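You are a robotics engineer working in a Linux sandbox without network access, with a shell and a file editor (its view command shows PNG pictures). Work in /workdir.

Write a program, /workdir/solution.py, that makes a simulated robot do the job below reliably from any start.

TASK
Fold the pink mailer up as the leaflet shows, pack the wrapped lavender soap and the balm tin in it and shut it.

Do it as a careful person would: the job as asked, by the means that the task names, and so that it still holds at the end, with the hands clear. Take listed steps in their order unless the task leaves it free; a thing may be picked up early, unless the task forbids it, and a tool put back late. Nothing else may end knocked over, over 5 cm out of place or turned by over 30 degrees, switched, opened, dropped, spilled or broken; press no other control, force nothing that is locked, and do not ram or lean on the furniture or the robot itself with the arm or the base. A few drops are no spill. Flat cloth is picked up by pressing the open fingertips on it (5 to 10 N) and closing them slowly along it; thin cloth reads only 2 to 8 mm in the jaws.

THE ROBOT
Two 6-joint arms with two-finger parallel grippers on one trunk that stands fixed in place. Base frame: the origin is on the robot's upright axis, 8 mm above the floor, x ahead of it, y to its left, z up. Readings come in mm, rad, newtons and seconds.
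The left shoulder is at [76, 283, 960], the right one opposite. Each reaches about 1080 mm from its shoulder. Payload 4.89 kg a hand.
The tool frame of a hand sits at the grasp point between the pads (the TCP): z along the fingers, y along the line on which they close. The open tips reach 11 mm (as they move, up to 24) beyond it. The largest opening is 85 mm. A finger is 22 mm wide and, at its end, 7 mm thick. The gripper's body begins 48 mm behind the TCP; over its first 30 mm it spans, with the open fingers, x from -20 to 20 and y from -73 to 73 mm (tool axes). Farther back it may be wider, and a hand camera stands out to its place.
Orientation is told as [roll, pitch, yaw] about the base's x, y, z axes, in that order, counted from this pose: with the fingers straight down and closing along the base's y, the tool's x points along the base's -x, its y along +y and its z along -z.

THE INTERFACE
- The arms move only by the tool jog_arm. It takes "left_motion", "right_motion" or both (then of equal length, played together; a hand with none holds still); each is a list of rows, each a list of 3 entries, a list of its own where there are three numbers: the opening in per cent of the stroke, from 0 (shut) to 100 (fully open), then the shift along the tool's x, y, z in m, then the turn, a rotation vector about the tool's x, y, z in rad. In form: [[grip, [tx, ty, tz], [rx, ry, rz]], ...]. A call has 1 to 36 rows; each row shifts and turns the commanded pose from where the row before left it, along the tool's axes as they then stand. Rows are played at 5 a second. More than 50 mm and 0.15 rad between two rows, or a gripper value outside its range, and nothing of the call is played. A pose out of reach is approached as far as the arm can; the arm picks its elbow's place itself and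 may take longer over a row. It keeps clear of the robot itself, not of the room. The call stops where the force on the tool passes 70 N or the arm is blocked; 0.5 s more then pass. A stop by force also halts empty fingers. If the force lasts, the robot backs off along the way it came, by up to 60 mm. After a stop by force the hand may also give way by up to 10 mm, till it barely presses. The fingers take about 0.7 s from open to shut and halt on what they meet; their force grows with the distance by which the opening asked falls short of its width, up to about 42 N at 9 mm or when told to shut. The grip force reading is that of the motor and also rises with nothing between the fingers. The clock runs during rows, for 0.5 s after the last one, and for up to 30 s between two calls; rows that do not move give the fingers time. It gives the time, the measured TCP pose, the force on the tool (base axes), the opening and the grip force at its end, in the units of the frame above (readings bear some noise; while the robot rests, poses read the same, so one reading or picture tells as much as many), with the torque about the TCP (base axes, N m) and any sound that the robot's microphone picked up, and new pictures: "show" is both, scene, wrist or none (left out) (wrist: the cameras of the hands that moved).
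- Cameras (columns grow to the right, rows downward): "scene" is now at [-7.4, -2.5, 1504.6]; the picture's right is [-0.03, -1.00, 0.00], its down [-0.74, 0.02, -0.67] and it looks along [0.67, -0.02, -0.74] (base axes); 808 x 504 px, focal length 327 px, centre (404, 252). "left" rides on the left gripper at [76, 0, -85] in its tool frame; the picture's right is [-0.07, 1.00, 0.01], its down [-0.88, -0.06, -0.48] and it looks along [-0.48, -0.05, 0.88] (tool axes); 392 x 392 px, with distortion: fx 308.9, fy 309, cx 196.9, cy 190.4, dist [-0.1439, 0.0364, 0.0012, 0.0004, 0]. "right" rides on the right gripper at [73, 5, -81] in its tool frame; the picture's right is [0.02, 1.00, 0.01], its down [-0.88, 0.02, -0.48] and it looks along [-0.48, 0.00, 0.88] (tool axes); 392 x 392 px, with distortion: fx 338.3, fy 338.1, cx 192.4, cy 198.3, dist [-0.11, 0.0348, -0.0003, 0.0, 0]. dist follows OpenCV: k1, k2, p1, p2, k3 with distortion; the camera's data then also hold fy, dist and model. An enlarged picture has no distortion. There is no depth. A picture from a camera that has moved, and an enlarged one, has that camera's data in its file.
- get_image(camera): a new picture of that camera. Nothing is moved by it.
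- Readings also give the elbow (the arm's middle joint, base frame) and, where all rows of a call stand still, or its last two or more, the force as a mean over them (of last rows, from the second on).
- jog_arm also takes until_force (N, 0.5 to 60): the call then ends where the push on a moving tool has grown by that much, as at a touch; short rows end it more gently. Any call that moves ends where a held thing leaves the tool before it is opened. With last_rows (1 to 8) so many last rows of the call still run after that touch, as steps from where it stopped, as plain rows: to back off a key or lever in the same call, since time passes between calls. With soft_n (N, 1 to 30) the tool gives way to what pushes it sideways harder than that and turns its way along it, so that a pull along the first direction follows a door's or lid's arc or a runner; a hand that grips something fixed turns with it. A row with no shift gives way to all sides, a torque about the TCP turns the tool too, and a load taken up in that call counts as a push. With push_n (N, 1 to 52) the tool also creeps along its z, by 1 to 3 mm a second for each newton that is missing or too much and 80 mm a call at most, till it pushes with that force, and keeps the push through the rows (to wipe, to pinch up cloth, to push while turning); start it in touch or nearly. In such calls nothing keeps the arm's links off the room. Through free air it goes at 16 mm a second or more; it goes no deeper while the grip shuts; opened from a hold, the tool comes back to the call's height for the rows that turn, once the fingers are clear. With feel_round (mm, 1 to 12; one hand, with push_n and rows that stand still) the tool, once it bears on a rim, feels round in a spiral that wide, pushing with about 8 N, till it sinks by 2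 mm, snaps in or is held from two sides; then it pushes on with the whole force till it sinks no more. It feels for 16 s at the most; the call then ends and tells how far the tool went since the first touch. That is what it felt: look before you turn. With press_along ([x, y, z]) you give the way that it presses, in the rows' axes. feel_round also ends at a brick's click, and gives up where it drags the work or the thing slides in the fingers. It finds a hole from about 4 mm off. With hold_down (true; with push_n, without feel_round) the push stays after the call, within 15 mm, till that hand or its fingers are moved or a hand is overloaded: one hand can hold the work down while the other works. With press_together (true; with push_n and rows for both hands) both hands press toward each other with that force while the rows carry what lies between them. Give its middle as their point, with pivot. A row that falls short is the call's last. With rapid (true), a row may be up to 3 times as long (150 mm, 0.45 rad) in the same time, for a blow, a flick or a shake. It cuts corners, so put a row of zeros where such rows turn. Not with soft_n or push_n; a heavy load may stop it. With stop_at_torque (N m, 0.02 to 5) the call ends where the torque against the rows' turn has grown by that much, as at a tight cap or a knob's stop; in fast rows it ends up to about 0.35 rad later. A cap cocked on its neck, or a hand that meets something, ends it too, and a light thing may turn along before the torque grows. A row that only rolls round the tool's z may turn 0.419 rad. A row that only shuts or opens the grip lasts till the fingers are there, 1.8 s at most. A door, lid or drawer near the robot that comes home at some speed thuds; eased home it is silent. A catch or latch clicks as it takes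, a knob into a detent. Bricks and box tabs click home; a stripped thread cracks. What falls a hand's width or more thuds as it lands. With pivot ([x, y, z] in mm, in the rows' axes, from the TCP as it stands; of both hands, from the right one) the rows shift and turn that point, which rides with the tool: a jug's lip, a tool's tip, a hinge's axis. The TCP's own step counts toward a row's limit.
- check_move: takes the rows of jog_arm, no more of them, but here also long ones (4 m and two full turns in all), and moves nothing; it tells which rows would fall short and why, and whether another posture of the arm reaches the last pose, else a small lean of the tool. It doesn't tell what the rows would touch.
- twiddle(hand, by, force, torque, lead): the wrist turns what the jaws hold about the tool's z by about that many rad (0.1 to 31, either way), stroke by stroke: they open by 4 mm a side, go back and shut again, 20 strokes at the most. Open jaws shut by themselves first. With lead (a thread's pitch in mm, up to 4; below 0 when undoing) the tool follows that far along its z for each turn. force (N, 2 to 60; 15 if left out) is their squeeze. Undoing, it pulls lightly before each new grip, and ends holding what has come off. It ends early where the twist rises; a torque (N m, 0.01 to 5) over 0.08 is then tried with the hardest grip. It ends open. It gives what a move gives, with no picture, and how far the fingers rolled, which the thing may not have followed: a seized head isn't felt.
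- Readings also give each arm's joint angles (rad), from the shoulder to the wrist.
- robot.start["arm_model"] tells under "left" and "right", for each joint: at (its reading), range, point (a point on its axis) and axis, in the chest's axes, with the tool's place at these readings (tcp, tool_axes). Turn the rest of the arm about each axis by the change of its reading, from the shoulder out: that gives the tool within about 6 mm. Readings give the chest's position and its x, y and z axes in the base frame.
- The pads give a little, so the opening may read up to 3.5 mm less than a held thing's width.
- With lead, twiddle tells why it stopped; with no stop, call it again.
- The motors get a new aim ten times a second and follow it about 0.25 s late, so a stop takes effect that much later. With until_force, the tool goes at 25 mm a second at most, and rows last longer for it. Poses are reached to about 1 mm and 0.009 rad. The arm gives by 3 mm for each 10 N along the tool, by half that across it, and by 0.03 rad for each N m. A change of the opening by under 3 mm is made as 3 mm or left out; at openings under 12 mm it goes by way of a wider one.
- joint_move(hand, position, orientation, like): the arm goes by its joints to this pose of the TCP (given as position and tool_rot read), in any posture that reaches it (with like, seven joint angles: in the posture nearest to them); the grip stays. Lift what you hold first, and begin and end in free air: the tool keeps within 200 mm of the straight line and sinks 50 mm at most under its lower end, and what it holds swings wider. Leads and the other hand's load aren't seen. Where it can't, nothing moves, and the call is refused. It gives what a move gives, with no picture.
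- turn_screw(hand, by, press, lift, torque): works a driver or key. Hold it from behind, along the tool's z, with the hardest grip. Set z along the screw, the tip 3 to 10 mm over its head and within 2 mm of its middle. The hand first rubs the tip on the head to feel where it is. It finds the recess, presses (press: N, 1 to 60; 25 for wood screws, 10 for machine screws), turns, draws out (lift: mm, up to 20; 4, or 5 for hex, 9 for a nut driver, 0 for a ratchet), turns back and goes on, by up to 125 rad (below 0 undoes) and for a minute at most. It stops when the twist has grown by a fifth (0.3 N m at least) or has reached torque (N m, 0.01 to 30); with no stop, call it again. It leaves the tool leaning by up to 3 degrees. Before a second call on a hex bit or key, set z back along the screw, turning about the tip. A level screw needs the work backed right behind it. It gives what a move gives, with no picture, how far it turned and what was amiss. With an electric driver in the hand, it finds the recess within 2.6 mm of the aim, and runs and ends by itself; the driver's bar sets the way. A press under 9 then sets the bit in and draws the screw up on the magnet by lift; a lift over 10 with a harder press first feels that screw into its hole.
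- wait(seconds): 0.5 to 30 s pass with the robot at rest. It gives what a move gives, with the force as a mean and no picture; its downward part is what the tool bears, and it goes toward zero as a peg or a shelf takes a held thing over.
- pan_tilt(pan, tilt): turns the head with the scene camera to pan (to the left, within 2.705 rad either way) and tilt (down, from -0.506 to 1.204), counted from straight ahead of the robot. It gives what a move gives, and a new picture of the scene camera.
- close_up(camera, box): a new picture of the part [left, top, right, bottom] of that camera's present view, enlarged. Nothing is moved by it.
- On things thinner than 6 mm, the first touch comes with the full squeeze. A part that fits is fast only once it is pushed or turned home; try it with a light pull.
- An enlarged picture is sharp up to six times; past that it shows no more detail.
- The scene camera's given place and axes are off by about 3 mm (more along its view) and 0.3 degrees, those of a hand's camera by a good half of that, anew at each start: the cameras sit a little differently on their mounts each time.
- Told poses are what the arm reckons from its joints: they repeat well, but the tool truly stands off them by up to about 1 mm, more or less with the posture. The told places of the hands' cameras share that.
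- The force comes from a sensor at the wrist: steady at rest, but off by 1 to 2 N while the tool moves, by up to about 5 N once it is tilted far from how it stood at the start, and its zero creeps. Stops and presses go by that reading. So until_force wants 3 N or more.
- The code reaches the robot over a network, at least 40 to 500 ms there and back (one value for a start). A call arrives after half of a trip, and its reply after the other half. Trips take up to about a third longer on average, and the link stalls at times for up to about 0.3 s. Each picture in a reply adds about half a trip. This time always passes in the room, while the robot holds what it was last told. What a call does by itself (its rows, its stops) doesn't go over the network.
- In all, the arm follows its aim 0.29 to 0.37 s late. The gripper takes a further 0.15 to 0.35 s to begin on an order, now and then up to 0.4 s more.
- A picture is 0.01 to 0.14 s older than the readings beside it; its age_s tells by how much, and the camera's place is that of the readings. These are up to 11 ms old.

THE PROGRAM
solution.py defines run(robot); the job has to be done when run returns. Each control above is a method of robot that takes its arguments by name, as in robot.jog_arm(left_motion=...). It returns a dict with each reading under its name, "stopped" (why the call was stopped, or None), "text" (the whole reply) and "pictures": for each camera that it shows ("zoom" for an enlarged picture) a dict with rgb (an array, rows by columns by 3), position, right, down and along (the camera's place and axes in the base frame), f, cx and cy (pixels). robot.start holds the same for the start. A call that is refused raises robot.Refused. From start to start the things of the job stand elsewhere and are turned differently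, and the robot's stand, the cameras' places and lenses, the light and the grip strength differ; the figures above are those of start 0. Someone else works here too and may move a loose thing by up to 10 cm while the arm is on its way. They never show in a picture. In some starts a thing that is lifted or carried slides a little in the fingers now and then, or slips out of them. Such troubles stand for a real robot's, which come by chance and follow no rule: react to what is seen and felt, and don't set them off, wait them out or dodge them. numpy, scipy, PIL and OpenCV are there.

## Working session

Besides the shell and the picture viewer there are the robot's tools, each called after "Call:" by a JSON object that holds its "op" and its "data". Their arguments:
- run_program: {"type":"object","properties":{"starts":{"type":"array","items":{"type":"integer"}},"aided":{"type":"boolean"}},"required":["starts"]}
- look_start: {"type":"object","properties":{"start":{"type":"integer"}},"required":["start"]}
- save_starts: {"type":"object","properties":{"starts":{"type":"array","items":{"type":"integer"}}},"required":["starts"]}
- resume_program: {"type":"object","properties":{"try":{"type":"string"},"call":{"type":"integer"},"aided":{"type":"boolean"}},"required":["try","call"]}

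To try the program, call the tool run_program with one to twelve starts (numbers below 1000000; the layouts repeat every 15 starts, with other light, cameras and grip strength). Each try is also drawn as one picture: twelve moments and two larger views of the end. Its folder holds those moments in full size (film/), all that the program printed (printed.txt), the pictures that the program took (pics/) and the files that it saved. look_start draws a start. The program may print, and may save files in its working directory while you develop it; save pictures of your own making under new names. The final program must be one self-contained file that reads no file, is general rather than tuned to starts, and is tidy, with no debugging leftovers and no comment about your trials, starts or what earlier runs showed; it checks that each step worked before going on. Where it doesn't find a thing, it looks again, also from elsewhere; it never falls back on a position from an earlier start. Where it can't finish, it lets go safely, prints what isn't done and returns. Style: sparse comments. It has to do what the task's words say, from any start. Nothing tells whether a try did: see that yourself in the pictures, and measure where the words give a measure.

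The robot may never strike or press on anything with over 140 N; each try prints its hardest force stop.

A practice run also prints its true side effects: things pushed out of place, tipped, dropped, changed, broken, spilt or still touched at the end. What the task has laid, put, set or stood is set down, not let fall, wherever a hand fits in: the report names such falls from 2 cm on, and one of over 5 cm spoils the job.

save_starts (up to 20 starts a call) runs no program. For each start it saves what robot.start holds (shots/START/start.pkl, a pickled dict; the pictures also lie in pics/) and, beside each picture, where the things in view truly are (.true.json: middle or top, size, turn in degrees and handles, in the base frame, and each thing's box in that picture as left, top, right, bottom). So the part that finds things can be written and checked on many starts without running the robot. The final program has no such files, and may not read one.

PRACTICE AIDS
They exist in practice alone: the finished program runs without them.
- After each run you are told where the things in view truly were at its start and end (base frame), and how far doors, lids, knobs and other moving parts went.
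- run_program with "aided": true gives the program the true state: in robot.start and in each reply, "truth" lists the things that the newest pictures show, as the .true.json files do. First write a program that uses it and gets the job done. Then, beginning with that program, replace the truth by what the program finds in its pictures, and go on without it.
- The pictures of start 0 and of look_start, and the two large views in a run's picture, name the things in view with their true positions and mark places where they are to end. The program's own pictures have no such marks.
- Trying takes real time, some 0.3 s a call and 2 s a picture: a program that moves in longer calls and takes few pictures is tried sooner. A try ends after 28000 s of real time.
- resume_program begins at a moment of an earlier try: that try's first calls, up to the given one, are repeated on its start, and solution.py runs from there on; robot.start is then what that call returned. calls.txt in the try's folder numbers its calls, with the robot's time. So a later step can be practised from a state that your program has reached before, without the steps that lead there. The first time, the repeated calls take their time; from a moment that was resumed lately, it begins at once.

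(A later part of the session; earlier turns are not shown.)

```bash
cd /workdir && cat src/30_see.py && cat src/60_job.py
```

```text
Thing = namedtuple("Thing", "centre yaw length width")
# Rough size, and the footprint for a length and width of 1.
Kind = namedtuple("Kind", "length width height footprint")
KINDS = {"soap": Kind(78, 50, 20, np.array([[1, 1, 0], [-1, 1, 0], [-1, -1, 0], [1, -1, 0]]) / 2),
         "tin": Kind(54, 54, 18, np.array([heading(a) / 2 for a in range(0, 360, 10)]))}


def blobs(mask, least):
    count, labels, stats, _ = cv2.connectedComponentsWithStats(mask.astype(np.uint8))
    order = sorted(range(1, count), key=lambda i: -stats[i, cv2.CC_STAT_AREA])
    return [labels == i for i in order[:12] if stats[i, cv2.CC_STAT_AREA] >= least]


def outline(mask):
    contours = cv2.findContours(mask.astype(np.uint8), cv2.RETR_EXTERNAL, cv2.CHAIN_APPROX_NONE)[0]
    return np.vstack(contours)[:, 0] + 0.5


def descend(cost, values, steps):
    values, least = np.array(values, float), cost(values)
    for step in steps:
        improved = True
        while improved:
            improved = False
            for change in np.vstack([np.eye(len(values)), -np.eye(len(values))]) * step:
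                while (trial := cost(values + change)) < least:
                    values, least, improved = values + change, trial, True
    return values


class View:
    """A picture without distortion, with its colours measured against the grey of the table."""

    def __init__(self, picture, offset=0.0):
        self.position = np.array(picture["position"], float) + offset
        self.axes = np.array([picture["right"], picture["down"], picture["along"]], float)
        self.f, self.centre = picture["f"], np.array([picture["cx"], picture["cy"]], float)
        r, g, b = np.moveaxis(np.log(cv2.GaussianBlur(picture["rgb"].astype(np.float32), (0, 0), 0.9) + 5), 2, 0)
        red, blue = r - g, b - g
        plain = (g > np.percentile(g, 60) - 0.6) & (np.abs(blue - np.median(blue)) < 0.12)
        grey = plain & (red < np.percentile(red[plain], 15) + 0.1)
        self.red, self.blue = red - np.median(red[grey]), blue - np.median(blue[grey])
        self.light = np.maximum(r, b) - np.median(np.maximum(r, b)[grey])
        pink = (self.red - 0.7 * np.abs(self.blue - 0.15 * self.red) - 0.07) / 0.14
        shade = cv2.cvtColor(picture["rgb"], cv2.COLOR_RGB2GRAY)
        flutes = np.abs(np.log((shade + 12.0) / (cv2.medianBlur(shade, 11) + 12.0))) > 0.25
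        self.pink = cv2.morphologyEx((255 * np.clip(pink, 0, 1) * ~flutes).astype(np.uint8), cv2.MORPH_OPEN,
                                     np.ones((5, 5)))
        dark = ((self.light < -0.8) & (self.pink < 128)).astype(np.uint8)
        self.known = 1 - cv2.dilate(cv2.erode(dark, np.ones((9, 9))), np.ones((15, 15)))

    def pixels(self, points):
        local = (np.asarray(points) - self.position) @ self.axes.T
        return self.centre + self.f * local[..., :2] / np.maximum(local[..., 2:], 20)

    def on_level(self, pixels, z):
        rays = np.c_[(pixels - self.centre) / self.f, np.ones(len(pixels))] @ self.axes
        return self.position + rays * (z - self.position[2]) / np.minimum(rays[:, 2:], -0.01)

    def polygon(self, points):
        return np.round((self.pixels(points) - 0.5) * 16).astype(np.int32)

    def drawn(self, frame, angles):
        """Where the mailer would show pink. Its cut edges are not pink."""
        image, eye = np.zeros_like(self.pink), frame.local(self.position)
        for corners, normal, cut in sorted(folded(angles), key=lambda p: -np.linalg.norm(p[0].mean(0) - eye)):
            half = normal * np.sign((eye - corners[0]) @ normal) * CARD / 2
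            near, far = self.polygon(frame.world([corners + half, corners - half]))
            for i in range(len(corners) - 1 if cut else 0):
                cv2.fillConvexPoly(image, np.array([near[i], near[i + 1], far[i + 1], far[i]]), 0, shift=4)
            cv2.fillPoly(image, [near], 255, shift=4)
        return image

    def mismatch(self, frame, angles):
        return cv2.norm(self.drawn(frame, angles), self.pink, cv2.NORM_L1, self.known)

    def agreement(self, frame, angles):
        drawn = self.drawn(frame, angles)
        near = (cv2.dilate(drawn, np.ones((61, 61))) > 0) & (self.known > 0)
        return np.minimum(drawn, self.pink)[near].sum() / max(1, np.maximum(drawn, self.pink)[near].sum())

    def rough_blank(self):
        """The flat blank, wherever it lies. Its apparent area tells the table's height."""
        found = []
        for blob in blobs(self.pink > 128, 600)[:3]:
            moments = cv2.moments(self.on_level(outline(blob), 0)[:, :2].astype(np.float32))
            shadow = np.array([moments["m10"], moments["m01"], 0]) / moments["m00"]
            middle = self.position + (shadow - self.position) * np.sqrt(BLANK_AREA / moments["m00"])
            frames = [Frame(middle - rot(Z, yaw) @ MIDDLE, yaw) for yaw in range(0, 360, 6)]
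            found.append(self.fit_blank(min(frames, key=lambda frame: self.mismatch(frame, {}))))
        return max(found, key=lambda frame: self.agreement(frame, {}), default=None)

    def fit_blank(self, frame):
        ray = unit(frame.world(MIDDLE) - self.position)

        def moved(v):
            return Frame(frame.origin + [v[0], v[1], 0] + ray * 4 * v[3], frame.yaw + v[2] / 2)

        return moved(descend(lambda v: self.mismatch(moved(v), {}), np.zeros(4), (8, 3, 1, 0.4)))

    def patches(self, kind, level):
        """The outlines and middles of the patches that have the thing's colour."""
        if kind == "soap":
            mask = (self.blue > 0.16) & (self.red > 0.2 * self.blue) & (self.red < 1.25 * self.blue)
        else:
            mask = (self.blue < -0.22) & (self.red > -0.06) & (self.red < -0.7 * self.blue)
        mask = cv2.morphologyEx((mask & (self.light > -1.3)).astype(np.uint8), cv2.MORPH_CLOSE, np.ones((5, 5)))
        for rim in map(outline, blobs(mask, 25)):
            yield rim, self.on_level(np.array([rim.min(0) + rim.max(0)]) / 2, level + KINDS[kind].height / 2)[0]

    def things(self, kind, level):
        """The patches that also have the thing's shape and size, as (misfit, thing)."""
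        length, width, height, footprint = KINDS[kind]
        ways = np.array([heading(a)[:2] for a in range(0, 360, 10)])
        found = []
        for rim, middle in self.patches(kind, level):
            scale = (middle - self.position) @ self.axes[2] / self.f
            if not 35 < np.ptp(rim, axis=0).max() * scale < 150:
                continue

            def thing(v):
                size = 1 + v[3] / 100
                return Thing(np.array([*middle[:2] + v[:2], level]), v[2], length * size, width * size)

            def misfit(v):
                t = thing(v)
                foot = Frame(t.centre, t.yaw).world(footprint * [t.length, t.width, 0])
                reach = (self.pixels(np.vstack([foot, foot + Z * height])) @ ways.T).max(0)
                return (reach - (rim @ ways.T).max(0)) * scale

            fit = min((optimize.least_squares(misfit, [0, 0, yaw, 0], x_scale=10, max_nfev=20)
                       for yaw in ((0, 45, 90, 135) if length > width else (0,))), key=lambda fit: fit.cost)
            error = np.hypot(np.sqrt(np.mean(fit.fun ** 2)), fit.x[3] / 8)
            if error < 3.5:
                found.append((error, thing(fit.x)))
        return found


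def fit_mailer(views, frame, angles, free=(), span=30):
    """Refines where the mailer stands and how the free creases are bent. Gives the mismatch, frame and angles."""
    def state(v):
        return (Frame(frame.world([v[0], v[1], 0]), frame.yaw + v[2] / 2),
                {**angles, **{name: angles[name] + by for name, by in zip(free, np.clip(v[3:], -span, span))}})

    def cost(v):
        return sum(view.mismatch(*state(v)) / view.pink.size for view in views)

    values = descend(cost, np.zeros(3 + len(free)), (8, 3, 1))
    for only in np.eye(len(values), dtype=bool)[3:]:
        values = min((np.where(only, by, values) for by in range(-span, span + 1, 2)), key=cost)
    values = descend(cost, values, (3, 1, 0.4))
    return cost(values), *state(values)


def best(found):
    return min(found, key=lambda entry: entry[0])[1] if found else None


def both(name, angle):
    return {(name, side): angle for side in NAME}


class Job(Packer):
    """The steps in the leaflet's order, each with its check."""

    def let_go(self):
        """Sets down or releases whatever the hands hold and draws them clear."""
        for side in NAME:
            width = self.arms.read(side, "grip_width")
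            if width > self.arms.aim[side].grip + 1.5:
                if width > 35:
                    self.arms.shift(side, -Z * 150, step=5, until_force=8)
                self.arms.grip(side, min(STROKE, width + (8 if width > 35 else 50)))
        for side in NAME:
            if self.box and self.box.local(self.arms.tip(side))[2] < 200:
                self.arms.shift(side, -self.arms.aim[side].R[:, 2] * 90, step=15)
        self.stand_clear()

    def until(self, act, done, tries=3):
        """Acts until a look shows that it has worked."""
        trouble = Failed("it did not stay as it should")
        for _ in range(tries):
            try:
                self.withdraw(LEFT, RIGHT)
                act()
                self.withdraw(LEFT, RIGHT)
            except Failed as failure:
                trouble = failure
                self.note(f"trouble: {failure}")
                self.let_go()
            if done():
                return
        raise trouble

    def survey(self):
        self.stand_clear()
        self.find_blank()
        self.calibrate()
        self.choose_place()

    def front_wall(self):
        def act():
            if max(self.angles[name] for name in ("floor", "front", "back")) < 10:
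                self.lay_out()
            self.fold_front()

        def done():
            up = {"front": 88, **both("front ear", -40)}
            self.look(["floor", "back", *up], {**up, "floor": 0, "back": 30}, {**up, "floor": 18, "back": 0})
            return self.angles["front"] > LEAST["front"]

        self.until(act, done)

    def back_wall(self):
        def done():
            self.look(["front", "back", "lid", *both("front ear", 0)],
                      {"floor": 0, "back": 92, **both("back ear", -33)}, {"floor": 22, "back": 0})
            return self.angles["back"] > LEAST["back"]

        self.until(self.fold_back, done)

    def ears(self, side):
        ears = {("front ear", side): 85, ("back ear", side): 85}

        def done():
            self.look(["front", "back", *ears], ears)
            return all(self.angles[ear] > LEAST["ear"] for ear in ears)

        self.until(lambda: self.fold_ears(side), done)

    def side_wall(self, side):
        def shape(*angles):
            names = "outer", "top", "inner", "front ear", "back ear"
            return {(name, side): angle for name, angle in zip(names, angles)}

        def act():
            self.arms.heard = ""
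            self.pinch_front(-side)
            if self.angles["back"] < 87:
                self.square_back(side)
            if self.angles["top", side]:
                self.bear_down(-side)
                self.gather_side(side)
            else:
                self.roll_side(side, 95 if self.angles["top", -side] else 226)
            self.lock_side(side)
            self.release(-side)

        def done():
            self.look(["front", "back", ("outer", side)],
                      shape(90, 90, 90, 90, 90), shape(45, 40, 62), shape(45, 40, 10))
            return self.angles["outer", side] > 80 and "click" in self.arms.heard

        self.until(act, done, 4)

    def held_by_wall(self, side, act):
        self.hold_wall(-side)
        act(side)
        self.let_wall_go(-side)

    def wing(self, side):
        def done():
            self.look(["lid", ("wing", side)], {("wing", side): 88})
            return self.angles["wing", side] > LEAST["wing"]

        self.until(lambda: self.held_by_wall(side, self.fold_wing), done)

    def tuck(self):
        def done():
            self.look(["lid", "tuck"], {"lid": -4, "tuck": 56})
            return self.angles["tuck"] > LEAST["tuck"] and self.lid_lean() < 25

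        self.until(lambda: self.held_by_wall(self.lead, self.fold_tuck), done)

    def shut(self):
        def act():
            if self.lid_lean() > 25:
                self.tuck()
            self.held_by_wall(self.lead, self.shut_lid)

        def done():
            self.arms.call("wait", seconds=3)
            self.look(["lid", "tuck"], {"lid": 32, "tuck": 45}, {"lid": 90, "tuck": 100})
            return self.angles["lid"] > LEAST["lid"]

        self.until(act, done)

    def steps(self):
        return [("finding the mailer", self.survey),
                ("making room", self.make_room),
                ("laying the mailer out", self.lay_out),
                ("front wall", self.front_wall),
                ("back wall", self.back_wall),
                *((f"{NAME[side]} ears", partial(self.ears, side)) for side in (LEFT, RIGHT)),
                *((f"{NAME[side]} side wall", partial(self.side_wall, side)) for side in (RIGHT, LEFT)),
                ("packing", self.pack),
                *((f"{NAME[side]} wing", partial(self.wing, side)) for side in (LEFT, RIGHT)),
                ("tuck flap", self.tuck),
                ("shutting the lid", self.shut)]


def run(robot):
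    job = Job(robot)
    steps = job.steps()
    try:
        while steps:
            steps[0][1]()
            steps.pop(0)
        job.stand_clear()
        print("The mailer is folded, packed and shut.")
    except Failed as trouble:
        with suppress(Failed):
            job.let_go()
        print(f"Stopped, as {trouble}. Not done: {', '.join(name for name, _ in steps) or 'parking the hands'}.")
```

```bash
cd /workdir && cat src/35_survey.py && cat src/37_handle.py
```

```text
class Surveyor:
    """Finds the table, the mailer and the things. `box` is where the mailer is, `place` where it is worked on."""

    def __init__(self, robot):
        self.arms = Arms(robot)
        self.overview, self.camera_offset = None, np.zeros(3)
        self.box = self.place = self.lead = None
        self.angles, self.table, self.things = dict.fromkeys(PANELS, 0), {}, {}

    def note(self, what):
        pass

    def stand_clear(self, *sides):
        paths = {}
        for side in sides or NAME:
            aim = self.arms.aim[side]
            top = self.box.origin[2] + 270 if self.box else aim.p[2] + 30
            paths[side] = [raised(aim, max(0, top - 30 - aim.p[2])),
                           Pose(np.array([400, -side * 560, top]), tool(180), aim.grip)]
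        self.arms.park(paths, step=48)

    def turn_head(self, pan):
        self.overview = View(self.arms.call("pan_tilt", pan=float(pan), tilt=0.75)["pictures"]["scene"])

    def scene_view(self, middle, radius):
        size = np.array(self.overview.pink.shape[::-1])
        half = self.overview.f * radius / ((middle - self.overview.position) @ self.overview.axes[2])
        half = size * min(half / size[0], 0.5)
        centre = np.clip(self.overview.pixels(middle), half, size - half)
        reply = self.arms.call("close_up", camera="scene", box=[int(v) for v in (*(centre - half), *(centre + half))])
        return View(reply["pictures"]["zoom"], self.camera_offset)

    def hand_view(self, side):
        rows, columns, _ = self.arms.robot.start["pictures"][NAME[side]]["rgb"].shape
        return View(self.arms.call("close_up", camera=NAME[side], box=[0, 0, columns, rows])["pictures"]["zoom"])

    def find_blank(self):
        for pan in 0, 0.4, -0.4:
            self.turn_head(pan)
            self.box = self.overview.rough_blank()
            if self.box and self.overview.agreement(self.box, {}) > 0.6:
                self.turn_head(np.radians(bearing(self.box.origin)))
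                self.box = self.scene_view(self.box.world(MIDDLE), 380).fit_blank(self.box)
                return
        raise Failed("the mailer is not to be seen")

    def look_at_blank(self):
        """Updates where the flat blank lies and returns how far that is from where it was believed to be."""
        before, view = self.box, self.scene_view(self.box.world(MIDDLE), 380)
        self.box = fit_mailer([view], before, {})[1]
        if view.agreement(self.box, {}) < 0.9 and (rough := view.rough_blank()):
            self.box = fit_mailer([view], Frame([*rough.origin[:2], before.origin[2]], rough.yaw), {})[1]
        if view.agreement(self.box, {}) < 0.75:
            raise Failed("the mailer does not lie flat in view")
        self.note("blank")
        return np.linalg.norm(self.box.origin - before.origin)

    def look(self, free=(), *guesses):
        """Updates where the mailer stands and how the free creases are bent. The likeliest guess comes first."""
        views = [self.scene_view(self.box.world([0, 50, 75]), 290), *map(self.hand_view, NAME)]
        fits = [fit_mailer(views, self.box, {**self.angles, **guess}, free, 12 if i else 30)
                for i, guess in enumerate((*guesses, {}))]
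        _, box, angles = min(fits, key=lambda fit: fit[0] * (0.95 if fit is fits[0] else 1))
        if views[0].agreement(box, angles) < 0.65:
            raise Failed("the mailer does not have the shape it should")
        self.box, self.angles = box, angles
        self.note(f"look {[int(view.agreement(box, angles) * 100) for view in views]}{[int(fit[0] / fits[0][0] * 100) for fit in fits[1:]]}")

    def calibrate(self):
        """Feels the table's height on the blank, and sets the head camera by what both hand cameras see."""
        for _ in range(3):
            on = {side: within_reach(side, Pose(self.box.origin - Y * side * 92 + TIP + Z * CARD, tool(-side * 90), 0))
                  for side in NAME}
            self.arms.move({side: [raised(on[side], 230), raised(on[side], 18)] for side in NAME}, step=48)
            for side in NAME:
                if not self.arms.shift(side, -Z * 45, step=3, until_force=4):
                    raise Failed("the table is not felt under the mailer")
                self.arms.shift(side, -Z * 3, step=3)
                self.table[side] = self.arms.tip(side)[2] - CARD - lowest_corner(on[side].R)
                self.arms.shift(side, Z * 10)
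            self.box = Frame([*self.box.origin[:2], np.mean(list(self.table.values()))], self.box.yaw)
            above = self.box.world(MIDDLE) + Z * 270
            self.arms.move({side: within_reach(side, Pose(above - Y * side * 140, tool(-side * 90), 0))
                            for side in NAME}, rest=2)
            views = [self.hand_view(side) for side in NAME]
            self.stand_clear()
            moved = self.look_at_blank()
            left, right = (fit_mailer([view], self.box, {})[1].origin for view in views)
            self.note(f"hands {left - self.box.origin} {right - self.box.origin} {self.table}")
            if moved < 15 and np.linalg.norm(left - right) < 15:
                self.camera_offset += (left + right) / 2 - self.box.origin
                self.box = Frame((left + right) / 2, self.box.yaw)
                return
        raise Failed("the cameras disagree about where the mailer lies")

    def feel_edge(self, side):
        """A point of the table's front edge, felt beside the blank."""
        R = tool(180, 25, 180)
        tip = self.box.world(MIDDLE) + [-240, -side * 280, -17]
        for _ in range(4):
            start = Pose(tip - R @ TIP, R, 0)
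            self.arms.move({side: [raised(start, 250), raised(start, 50)]}, step=48)
            if not self.arms.move({side: start}, step=5, until_force=5):
                touched = self.arms.shift(side, X * 200, step=5, until_force=5)
                edge = self.arms.tip(side) + X * 10
                self.arms.shift(side, -X * 25)
                if touched:
                    return edge
            tip -= X * 70
        raise Failed("the table's front edge is not felt")

    def choose_place(self):
        """The mailer is folded with its front wall over the table's edge, about where it lay."""
        left = self.feel_edge(LEFT)
        self.stand_clear(LEFT)
        right = self.feel_edge(RIGHT)
        self.stand_clear(RIGHT)
        edge = Frame([*(left + right)[:2] / 2, self.box.origin[2]], bearing(right - left))
        self.place = Frame(edge.world([np.clip(edge.origin[1], -30, 30), 83, 0]), edge.yaw)
        self.lead = LEFT if self.place.origin[1] > 0 else RIGHT
        self.note(f"place {self.place.origin} {self.place.yaw}")

    def find(self, kind):
        """Searches the table from the head, and then from each hand."""
        level = self.box.origin[2]
        spots = []
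        for across in -330, 330:
            for _, spot in self.scene_view(self.place.world([across, 150, 0]), 480).patches(kind, level):
                x, y, _ = self.place.local(spot)
                if abs(x) < 800 and -100 < y < 480 and all(np.linalg.norm(spot - other) > 50 for other in spots):
                    spots.append(spot)
        found = [entry for spot in spots for entry in self.scene_view(spot, 170).things(kind, level)]
        for side in NAME:
            for across in () if found else (220, 450):
                self.arms.move({side: self.place.pose(side, [across, 0, 330], tool(-90))}, rest=2)
                found += self.hand_view(side).things(kind, level)
                self.stand_clear(side)
        self.things[kind] = best(found)
        self.note(kind)
        return self.things[kind]


GRASP_HEIGHT = 5.0


class Handler(Surveyor):
    """Picks up and sets down the soap and the tin."""

    as_picked = np.nan

    def nearer_hand(self, point):
        return RIGHT if self.place.local(point)[0] > 0 else LEFT

    def camera_side(self, side, thing):
        if thing.length > thing.width:
            return 180 + wrap(thing.yaw - 180, 180)
        return bearing(SHOULDER[side] - thing.centre[:2])

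    def grasp(self, thing, camera, opening):
        """The soap is taken near one end, which keeps the fingers clear of the tin in the tray."""
        R = tool(camera, 12, camera)
        point = thing.centre + heading(camera) * (thing.length - thing.width) / 2 + Z * GRASP_HEIGHT
        return Pose(point - R @ tips(thing.width), R, opening)

    def draw_nearer(self, side, thing):
        inward = heading(bearing(SHOULDER[side] - thing.centre[:2]))
        R = tool(bearing(inward), 25, bearing(inward))

        def hook(along, height):
            return within_reach(side, Pose(thing.centre + inward * along + Z * height - R @ tips(25), R, 25))

        pull = beyond_reach(side, Pose(thing.centre, tool(180))) + 20
        self.arms.move({side: [hook(-58, 240), hook(-58, 40), hook(-58, 9)._replace(step=10),
                               hook(pull, 9)._replace(step=10), hook(pull - 15, 30), hook(pull - 15, 230)]})
        return thing._replace(centre=thing.centre + inward * (pull + 35))

    def aim_at(self, side, kind):
        """Comes down over the thing by what the hand camera shows, and returns the grasp, if it is still there."""
        thing = self.things[kind]
        camera = self.camera_side(side, thing)
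        for height in 225, 70, 70, 70:
            over = self.grasp(thing, camera, STROKE)
            over = over._replace(p=over.p + (Z + 0.25 * heading(camera)) * height)
            self.arms.move({side: within_reach(side, over)}, rest=1)
            seen = self.things[kind] = best(self.hand_view(side).things(kind, thing.centre[2]))
            self.note(kind)
            if not seen:
                return None
            camera += wrap(self.camera_side(side, seen) - camera, 180)
            if beyond_reach(side, self.grasp(seen, camera, STROKE)) > 0:
                self.things[kind] = self.draw_nearer(side, seen)
                return None
            if height < 100 and np.linalg.norm(seen.centre - thing.centre) < 12:
                return self.grasp(seen, camera, STROKE)
            thing = seen
        return None

    def pick(self, kind):
        """Lifts the thing off the table and returns the hand that holds it."""
        for _ in range(6):
            if not self.things.get(kind):
                self.stand_clear()
                if not self.find(kind):
                    raise Failed(f"the {kind} is not to be seen")
            side = self.nearer_hand(self.things[kind].centre)
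            self.stand_clear(-side)
            on = self.aim_at(side, kind)
            if not on:
                continue
            self.arms.move({side: [raised(on, 28), on._replace(step=8)]})
            if self.arms.read(side, "contact_force")[2] < 8:
                width = self.arms.grip(side, self.things[kind].width - 10)
                if abs(width - self.things[kind].width) < 6:
                    self.things[kind] = self.things[kind]._replace(
                        width=width, length=self.things[kind].length * width / self.things[kind].width)
                    self.as_picked = self.in_hand(side, kind)
                    self.arms.shift(side, Z * 95, step=20)
                    return side
                self.arms.grip(side, STROKE)
            self.arms.shift(side, Z * 95)
        raise Failed(f"the {kind} could not be picked up")

    def in_hand(self, side, kind):
        """Where the hand camera sees the held thing, along the tool's x."""
        here = self.arms.measured(side)
        seen = best(self.hand_view(side).things(kind, (here.p + here.R @ tips(here.grip))[2] - GRASP_HEIGHT))
        return (seen.centre - here.p) @ here.R[:, 0] if seen else np.nan

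    def holding(self, side, kind):
        return abs(self.arms.read(side, "grip_width") - self.things[kind].width) < 3

    def set_down(self, side, kind, spot, camera, way=()):
        """Carries the held thing by these points to the spot and lets go. False if it was lost on the way."""
        thing, grip = self.things[kind]._replace(centre=spot, yaw=camera), self.arms.aim[side].grip
        on = self.grasp(thing, camera, grip)
        self.arms.move({side: [raised(self.grasp(thing._replace(centre=point), camera, grip), 92)
                               for point in (*way, spot)]}, step=30, rest=1)
        if self.holding(side, kind):
            slid = self.in_hand(side, kind) - self.as_picked
            self.note(f"slid {slid}")
            if abs(slid) > 3:
                on = on._replace(p=on.p - heading(camera) * np.clip(slid, -20, 20))
            self.arms.move({side: [raised(on, 90), raised(on, 18)]}, step=15)
        arrived = self.holding(side, kind)
        if arrived:
            self.arms.move({side: raised(on, -1.5)}, step=4, until_force=12)
        self.arms.grip(side, thing.width + 6)
        self.arms.move({side: raised(on, 120)._replace(grip=thing.width + 6)}, step=20)
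        self.things[kind] = thing if arrived else None
        return arrived

    def in_the_way(self, point):
        x, y, _ = self.place.local(point)
        swept = min(clearance(self.part_way(t), point) for t in np.linspace(0, 1, 25))
        return swept < 75 or abs(x) < 335 and -100 < y < 70 or abs(x) < 240 and y < 190

    def part_way(self, t):
        middle = self.box.world(MIDDLE) * (1 - t) + self.place.world(MIDDLE) * t
        yaw = self.box.yaw + wrap(self.place.yaw - self.box.yaw) * t
        return Frame(middle - rot(Z, yaw) @ MIDDLE, yaw)

    def make_room(self):
        """Sets the soap and the tin aside where they lie in the way of the blank or the fingers."""
        for _ in range(6):
            for kind in KINDS:
                if not self.find(kind):
                    raise Failed(f"the {kind} is not to be seen")
            blocking = [kind for kind in KINDS if self.in_the_way(self.things[kind].centre)]
            if not blocking:
                return
            for kind in blocking:
                side = self.pick(kind)
                others = [thing.centre for name, thing in self.things.items() if thing and name != kind]
                spots = [self.place.world([side * x, y, 0]) for x in (290, 320, 350, 380) for y in (140, 85, 230)]
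                spot = min(spots, key=lambda spot: (any(np.linalg.norm(spot - other) < 110 for other in others),
                                                    any(self.in_the_way(spot + 8 * heading(a)) for a in (0, 120, 240))))
                self.set_down(side, kind, spot, bearing(SHOULDER[side] - spot[:2]))
                self.stand_clear(side)
        raise Failed("there is no room to fold the mailer")
```

```bash
cd /workdir && cat src/10_core.py && cat dev/build.py dev/harness.py dev/util.py dev/tt.py; ls runs/057_start222/pics | tail -20; ls runs/057_start220/pics | grep png | tr '\n' ' '
```

```text
"""Folds the pink mailer, packs the soap and the balm tin in it and shuts it."""
from collections import namedtuple
from contextlib import suppress
from functools import partial

import cv2
import numpy as np
from scipy import optimize
from scipy.spatial.transform import Rotation

X, Y, Z = np.eye(3)
LEFT, RIGHT = -1, 1
NAME = {LEFT: "left", RIGHT: "right"}
STROKE = 85.0
TIP = np.array([0.0, 0.0, 24.0])
# Corners of the shut fingertips, from the middle of their end.
TIP_CORNERS = np.array([[a * x, b * y, z] for x, y, z in ((11, 7, 0), (7.5, 13, -8))
                        for a in (-1, 1) for b in (-1, 1)])

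SHOULDER = {LEFT: np.array([60.0, 420.0]), RIGHT: np.array([60.0, -420.0])}
SHOULDER_HEIGHT = 960.0
WRIST_BEHIND_TIP = 266.0
WRIST_REACH = 908.0

Pose = namedtuple("Pose", "p R grip step", defaults=(None, None))


class Failed(Exception):
    pass


def unit(v):
    v = np.asarray(v, float)
    return v / np.linalg.norm(v, axis=-1, keepdims=True)


def rot(axis, degrees):
    return Rotation.from_rotvec(unit(axis) * np.radians(degrees)).as_matrix()


def heading(degrees):
    return np.array([np.cos(np.radians(degrees)), np.sin(np.radians(degrees)), 0.0])


def bearing(v):
    return np.degrees(np.arctan2(v[1], v[0]))


def wrap(degrees, period=360.0):
    return (degrees + period / 2) % period - period / 2


def turn_between(a, b):
    return Rotation.from_matrix(a.T @ b).as_rotvec()


def tool(camera, lean=0.0, toward=0.0):
    """Fingers down, the hand camera facing one bearing, the wrist leaning toward another."""
    return rot(heading(toward + 90), lean) @ rot(Z, camera) @ np.diag([1.0, -1.0, -1.0])


def tips(opening):
    """The point midway between the fingers' ends, in the tool frame."""
    return Z * (np.sqrt(57.5 ** 2 - (opening / 2 - 5.7) ** 2) - 33.2)


def lowest_corner(R):
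    return 11 * (abs(R[2, 0]) + abs(R[2, 1]))


def blend(a, b, t):
    return Pose(a.p + (b.p - a.p) * t, a.R @ Rotation.from_rotvec(turn_between(a.R, b.R) * t).as_matrix(),
                a.grip + (b.grip - a.grip) * t)


def gap(a, b):
    return np.linalg.norm(a.p - b.p) + 100 * np.linalg.norm(turn_between(a.R, b.R))


def raised(pose, height):
    return pose._replace(p=pose.p + Z * height)


def beyond_reach(side, pose):
    wrist = pose.p + pose.R @ (TIP - Z * WRIST_BEHIND_TIP)
    return np.linalg.norm([*wrist[:2] - SHOULDER[side], 1.1 * (wrist[2] - SHOULDER_HEIGHT)]) - WRIST_REACH


def within_reach(side, pose):
    """Leans the tool about its tips toward the shoulder, as far as the arm needs it."""
    tip = pose.p + pose.R @ TIP
    axis = heading(bearing(tip[:2] - SHOULDER[side]) - 90)
    for _ in range(4):
        R = rot(axis, np.clip(np.degrees(beyond_reach(side, pose) / WRIST_BEHIND_TIP), 0, 12)) @ pose.R
        pose = pose._replace(p=tip - R @ TIP, R=R)
    return pose


class Frame:
    """A level frame on the table. Poses are written for the right side and mirrored for the left."""

    def __init__(self, origin, yaw):
        self.origin, self.yaw, self.R = np.array(origin, float), float(yaw), rot(Z, yaw)

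    def world(self, p):
        return self.origin + np.asarray(p, float) @ self.R.T

    def local(self, p):
        return (np.asarray(p, float) - self.origin) @ self.R

    def pose(self, side, point, R, grip=0.0, at=None, step=None):
        p = np.asarray(point, float) - R @ (tips(grip) if at is None else np.asarray(at, float))
        mirror = np.diag([side, 1.0, 1.0])
        R = self.R @ mirror @ R @ np.diag([1.0, side, 1.0])
        return within_reach(side, Pose(self.world(mirror @ p), R, grip, step))


class Arms:
    """Plays paths of absolute poses as jog rows and keeps track of the commanded poses."""

    def __init__(self, robot):
        self.robot = robot
        self.state = dict(robot.start)
        self.aim = {side: self.measured(side) for side in NAME}
        self.heard = ""

    def call(self, control, **arguments):
        try:
            reply = getattr(self.robot, control)(**arguments)
        except self.robot.Refused as refusal:
            raise Failed(f"the robot refused: {refusal}") from None
        self.state.update(reply)
        self.heard += reply["text"]
        return reply

    def read(self, side, what):
        return np.array(self.state[f"{NAME[side]}_{what}"], float)

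    def measured(self, side):
        R = Rotation.from_euler("xyz", self.read(side, "tool_rot")).as_matrix() @ np.diag([-1.0, 1.0, -1.0])
        return Pose(self.read(side, "position"), R, min(STROKE, float(self.read(side, "grip_width"))))

    def tip(self, side):
        here = self.measured(side)
        return here.p + here.R @ TIP

    def move(self, paths, step=40.0, rest=0, **options):
        """Moves the hands together along their paths and returns why they were stopped, if they were."""
        tracks = self.tracks(paths, step, rest)
        idle = {side: self.aim[side] for side in NAME if side not in paths}
        while any(tracks.values()):
            stopped, played = self.play({side: track[:36] for side, track in tracks.items()}, options)
            if stopped and "left the tool" not in stopped and "was asked" not in stopped:
                raise Failed(f"a hand was stopped: {stopped}")
            for side, pose in idle.items():
                # Any stop also takes the pressure off a hand that only holds.
                if stopped and gap(pose, self.aim[side]) > 2:
                    self.play(self.tracks({side: pose}, 6.0, 0), {})
            if stopped and "was asked" in stopped:
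                return stopped
            tracks = self.tracks({side: track[played:] for side, track in tracks.items()}, 49.0, 0)
        return None

    def park(self, paths, step=40.0):
        """Moves to rest in free air, where the readings show any drift of the commanded poses."""
        self.move(paths, step, rest=3)
        for side in paths:
            if np.linalg.norm(self.measured(side).p - self.aim[side].p) > 2:
                self.aim[side] = self.aim[side]._replace(p=self.measured(side).p)

    def play(self, tracks, options):
        chunk = {side: [self.aim[side]] + track for side, track in tracks.items()}
        reply = self.call("jog_arm", **{f"{NAME[side]}_motion": self.rows(poses) for side, poses in chunk.items()},
                          **options)
        stopped, played = reply["stopped"], 36
        for side in NAME:
            if side in chunk:
                self.aim[side] = chunk[side][-1]
            if side in chunk and stopped:
                row, self.aim[side] = self.reached(side, chunk[side])
                played = min(played, row)
            if stopped and (side not in chunk or "was asked" not in stopped) \
                    or f"{NAME[side]} hand out of reach" in reply["text"]:
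                self.aim[side] = self.measured(side)._replace(grip=self.aim[side].grip)
        return stopped, played

    def tracks(self, paths, step, rest):
        paths = {side: [within_reach(side, pose) for pose in ([path] if isinstance(path, Pose) else path)]
                 for side, path in paths.items()}
        tracks = {side: [self.aim[side]] for side in paths}
        for i in range(max(map(len, paths.values()))):
            legs = {side: (tracks[side][-1], path[min(i, len(path) - 1)]) for side, path in paths.items()}
            count = int(np.ceil(max(max(1, np.linalg.norm(b.p - a.p) / (b.step or step),
                                        np.linalg.norm(turn_between(a.R, b.R)) / 0.145) for a, b in legs.values())))
            for side, (a, b) in legs.items():
                b = b if b.grip is not None else b._replace(grip=a.grip)
                tracks[side] += [blend(a, b, (k + 1) / count) for k in range(count)]
        return {side: track[1:] + track[-1:] * rest for side, track in tracks.items()}

    @staticmethod
    def rows(poses):
        return [[float(np.clip(b.grip / STROKE * 100, 0, 100)), (a.R.T @ (b.p - a.p) / 1000).tolist(),
                 turn_between(a.R, b.R).tolist()] for a, b in zip(poses, poses[1:])]

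    def reached(self, side, poses):
        here = self.measured(side)
        nearest = int(np.argmin([gap(pose, here) for pose in poses]))
        options = [(i, blend(poses[i], poses[i + 1], t)) for i in (nearest - 1, nearest)
                   if 0 <= i < len(poses) - 1 for t in np.linspace(0, 1, 81)]
        return min(options, key=lambda option: gap(option[1], here))

    def grip(self, side, opening):
        self.move({side: self.aim[side]._replace(grip=opening)}, rest=2)
        return float(self.read(side, "grip_width"))

    def shift(self, side, by, **options):
        return self.move({side: self.aim[side]._replace(p=self.aim[side].p + by)}, **options)
#!/usr/bin/env python3
import sys,glob,os,re
src=''.join(open(f).read() for f in sorted(glob.glob('/workdir/src/*.py')))
if sys.argv[1]=='final':
    src=re.sub(r'\n *self\.note\(.*\)','',src).replace('    def note(self, what):\n        pass\n\n','')
else:
    a=[x for x in sys.argv[2:] if not x.startswith('-')]
    cfg=dict(first=a[0],last=a[1],n=0,state=None,notes='-q' not in sys.argv,truthlook='-t' in sys.argv,names=None)
    if os.path.exists('/workdir/dev/names'): cfg['names']=open('/workdir/dev/names').read().split()
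    if len(a)>2:
        d=sorted(glob.glob(f'/workdir/runs/{a[2]}*'))[-1]
        S={l.split(' ',1)[0]:l.strip().split(' ',2)[1:] for l in open(f'{d}/states.txt')}
        n,st=S[a[0]] if a[0] in S else S['end']; cfg['n']=int(n); cfg['state']=st
        print('resume',os.path.basename(d),n)
    for x in sys.argv:
        if x.startswith('-x'): src+=open(f'/workdir/dev/{x[1:]}.py').read()
    src+='\nCFG='+repr(cfg)+'\n'+open('/workdir/dev/harness.py').read()
open('/workdir/solution.py','w').write(src)
compile(src,'solution.py','exec')

# ---------------- dev harness
import builtins, pickle, time as _time, traceback, re
from PIL import Image
np.set_printoptions(precision=1,suppress=True,legacy='1.25')
def log(*a):
    with open('log.txt','a') as f: builtins.print(re.sub(r'(\d\.\d)\d+',r'\1',' '.join(map(str,a))),file=f)
def fmt(v): return '('+','.join(f'{x:.0f}'.replace('-0','0') for x in v)+')'
class Proxy:
    def __init__(s,r,n):
        s._r=r; s.n=n; s.start=dict(r.start); s.Refused=r.Refused; s.truth={}
        s.start['pictures']={h:dict(rgb=np.zeros((392,392,3))) for h in('left','right')}
    def __getattr__(s,name):
        def f(**kw):
            r=getattr(s._r,name)(**kw); s.n+=1
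            if name=='close_up':
                s.truth={t['name'].replace('pink mailer ',''):t for t in r.get('truth',[])}
                p=r['pictures']['zoom']; base=f"s{s.n:03d}_{kw['camera']}"; Image.fromarray(p['rgb']).save(base+'.png',compress_level=1)
                pickle.dump(dict(p,rgb=None,truth=s.truth),open(base+'.pkl','wb'))
            if name in('jog_arm','wait','joint_move'):
                ex=[l for l in r['text'].split('\n') if not l.startswith(('left_','right_','time','chest','head','stops so far','left joints allow','right joints allow'))]
                ex=' | '.join(ex).replace('the force on the tool changed by as much as was asked','touch').replace("; the commanded pose now lies on the row's line, as far along as the tool got",'').replace(', approached as far as the arm can','').replace('; the commanded pose is now the measured one','')
                if ex and not re.fullmatch(r'stopped in row \d+ \(\w+ hand\): (touch|the held thing left the tool)',ex): log(f'  #{s.n}',ex[:260])
            return r
        return f
def short(n):
    if isinstance(n,tuple): return NAME[n[1]][0]+''.join(w[0] for w in n[0].split())
    return 'FL' if n=='floor' else n[0]
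class Dev(Job):
    def describe(self):
        th=self.arms.robot.truth; m=th.get('pink mailer')
        w=[t for n,t in th.items() if 'wing' in n and abs(t['now'])<3]; B=''
        if m and w and 'back wall' not in th: q=Frame(m['centre'],m['yaw']).local(np.mean([t['centre'] for t in w],0)); B=f"B~{np.degrees(np.arctan2(q[2],q[1]-56.5)):.0f} "
        return B+(f"m{fmt(self.box.local(m['centre'])-[0,0,1.5])}y{wrap(m['yaw']-self.box.yaw):.0f} " if m else '')+' '.join(f"{''.join(w[0] for w in n.split())}={t['now']:.0f}" for n,t in sorted(th.items()) if self.changed(n,t.get('now',0)) and not (abs(t['now']-90)<(4.5 if 'inner' in n or 'top' in n else 1.5) and 'lid' not in n and 'tuck' not in n))+''.join(f" {n[-4:]}{fmt(self.box.local(t['centre']))}{wrap(t['yaw']-self.box.yaw,180):.0f}" for n,t in th.items() if n[-4:] in('soap',' tin') and np.abs(self.box.local(t['centre'])).max()<90)
    def changed(self,n,v,seen={}):
        if abs(seen.get(n,0)-v)>2.5: seen[n]=v; return True
    def hands(self):
        out=[]
        for s in NAME:
            m=self.arms.measured(s); t=self.box.local(m.p+m.R@tips(m.grip))
            if t[2]<200 or abs(t[0])<200: out.append(f"{NAME[s][0]}{fmt(t)}F{fmt(self.arms.read(s,'contact_force')@self.box.R)}g{m.grip:.1f}")
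        return ' '.join(out)
    def note(self,what):
        n=self.arms.robot.n
        if what.split()[0] in('look','blank'):
            a={short(k):round(float(v)) for k,v in self.angles.items() if v!=getattr(Dev,'old',{}).get(k,0) and v!=90}; Dev.old=dict(self.angles)
            log(f'  {n} {what}:',' '.join(f'{k}={v}' for k,v in a.items()),'|',self.describe())
        elif what in KINDS:
            t=self.things[what]; T=[v for k,v in self.arms.robot.truth.items() if k.endswith(' '+what)]
            log(f'  {n} {what}:',t and fmt(self.place.local(t.centre)[:2])+(f" err{fmt(t.centre[:2]-T[0]['centre'][:2])} size{fmt(np.array(t[2:4])-T[0]['size'][:2])}"+(f" y{wrap(t.yaw-T[0]['yaw'],180):.0f}" if what=='soap' else '') if T else ''))
        elif ' ' in what: log(f'  {n} {what}'); return
        elif CFG['notes'] or what in (CFG['names'] or ()):
            self.scene_view(self.box.world([0,30,70]),220); log(f'  {n} {what}:',self.hands(),'|',self.describe())
        elif what in('pressed','squeezed'): log(f'  {n} {what}:',self.hands())
        self.save(self.arms.robot.n)
    def save(job,name):
        st={k:v for k,v in job.__dict__.items() if k not in('arms','overview')}; st['aim']=job.arms.aim
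        open('states.txt','a').write(f'{name} {job.arms.robot.n} {enc(st)}\n')
    def turn_head(self,pan): self._pan=float(pan); Job.turn_head(self,pan)
def enc(o):
    if isinstance(o,Frame): return f'Frame({o.origin.tolist()},{o.yaw})'
    if isinstance(o,tuple) and hasattr(o,'_fields'): return f'{type(o).__name__}({",".join(map(enc,o))})'
    if isinstance(o,np.ndarray): return f'np.array({o.tolist()})'
    if isinstance(o,dict): return '{'+','.join(f'{enc(k)}:{enc(v)}' for k,v in o.items())+'}'
    if isinstance(o,list): return '['+','.join(map(enc,o))+']'
    if isinstance(o,tuple): return '('+''.join(enc(x)+',' for x in o)+')'
    return repr(o)
def run(robot):
    t0=_time.time()
    job=Dev(Proxy(robot,CFG['n']))
    if CFG['state']:
        st=eval(CFG['state']); job.arms.aim=st.pop('aim'); job.angles.update(st.pop('angles')); job.__dict__.update(st)
        if '_pan' in st: job.turn_head(st['_pan'])
    steps=job.steps(); names='survey room lay front back earsL earsR wallR wallL pack wingL wingR tuck shut'.split()
    if CFG['last']=='x': steps=[('x',job.x)]; names=['x']; CFG['first']='x'
    try:
        for i in range(names.index(CFG['first']),names.index(CFG['last'])+1):
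            job.save(names[i]); log(f"={names[i]} {job.arms.robot.n}")
            steps[i][1]()
            job.arms.call('wait',seconds=0.5)
        job.save(names[i+1] if i+1<len(names) else 'end'); job.save('end')
    except Exception: log(traceback.format_exc()[-500:])
    log(f"== done t={job.arms.state.get('time',0):.0f} real={_time.time()-t0:.0f}")
import json,pickle,numpy as np,cv2
from PIL import Image
def truth(s):
    th={}
    for c in ('scene','left','right'):
        for t in json.load(open(f'/workdir/shots/{s}/pics/000_{c}.true.json'))['things']:
            th[t['name']]=t
    return th
def start(s): return pickle.load(open(f'/workdir/shots/{s}/start.pkl','rb'))
def loadpic(p):
    d=json.load(open(p[:-4]+'.json')); d['rgb']=np.array(Image.open(p).convert('RGB')); return d
def project(p,P):
    d=np.asarray(P,float)-np.array(p['position'])
    z=d@np.array(p['along']); x=d@np.array(p['right'])/z; y=d@np.array(p['down'])/z
    if p.get('dist') is not None:
        k1,k2,p1,p2,k3=p['dist']; r=x*x+y*y; g=1+k1*r+k2*r*r+k3*r**3
        x,y=x*g+2*p1*x*y+p2*(r+2*x*x),y*g+p1*(r+2*y*y)+2*p2*x*y
    return np.stack([p['cx']+p['f']*x,p['cy']+p.get('fy',p['f'])*y],-1)
def sample(p,P):
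    uv=project(p,P).astype(np.float32)-0.5
    return cv2.remap(p['rgb'],uv[...,0],uv[...,1],cv2.INTER_LINEAR)
def top(p,z,x0=450,x1=1350,y0=-750,y1=750,res=3):
    X,Y=np.meshgrid(np.arange(x1,x0,-res),np.arange(y1,y0,-res),indexing='ij')
    return sample(p,np.stack([X,Y,X*0+z],-1))
import sys,pickle; sys.path.insert(0,'/workdir/dev')
from tv import *
def load(f,off=0.0):
    p=pickle.load(open(f[:-4]+'.pkl','rb')); p['rgb']=np.array(Image.open(f[:-4]+'.png').convert('RGB')); return p,View(p,off)
np.set_printoptions(precision=0,suppress=True,legacy='1.25')
def overlay(v,fr,a):
    d=v.drawn(fr,a); return np.dstack([v.pink,d,np.where(v.known,np.minimum(d,v.pink),120)]).astype(np.uint8)
238_zoom.json
238_zoom.png
241_zoom.json
241_zoom.png
249_zoom.json
249_zoom.png
251_zoom.json
251_zoom.png
252_zoom.json
252_zoom.png
253_zoom.json
253_zoom.png
255_zoom.json
255_zoom.png
259_zoom.json
259_zoom.png
262_zoom.json
262_zoom.png
265_zoom.json
265_zoom.png
000_left.png 000_right.png 000_scene.png 002_scene.png 003_scene.png 004_zoom.png 016_zoom.png 017_zoom.png 020_zoom.png 037_zoom.png 038_zoom.png 039_zoom.png 040_zoom.png 041_zoom.png 042_zoom.png 046_zoom.png 049_zoom.png 052_zoom.png 056_zoom.png 065_zoom.png 066_zoom.png 067_zoom.png 068_zoom.png 069_zoom.png 070_zoom.png 076_zoom.png 082_zoom.png 087_zoom.png 094_zoom.png 099_zoom.png 104_zoom.png 109_zoom.png 114_zoom.png 119_zoom.png 
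```

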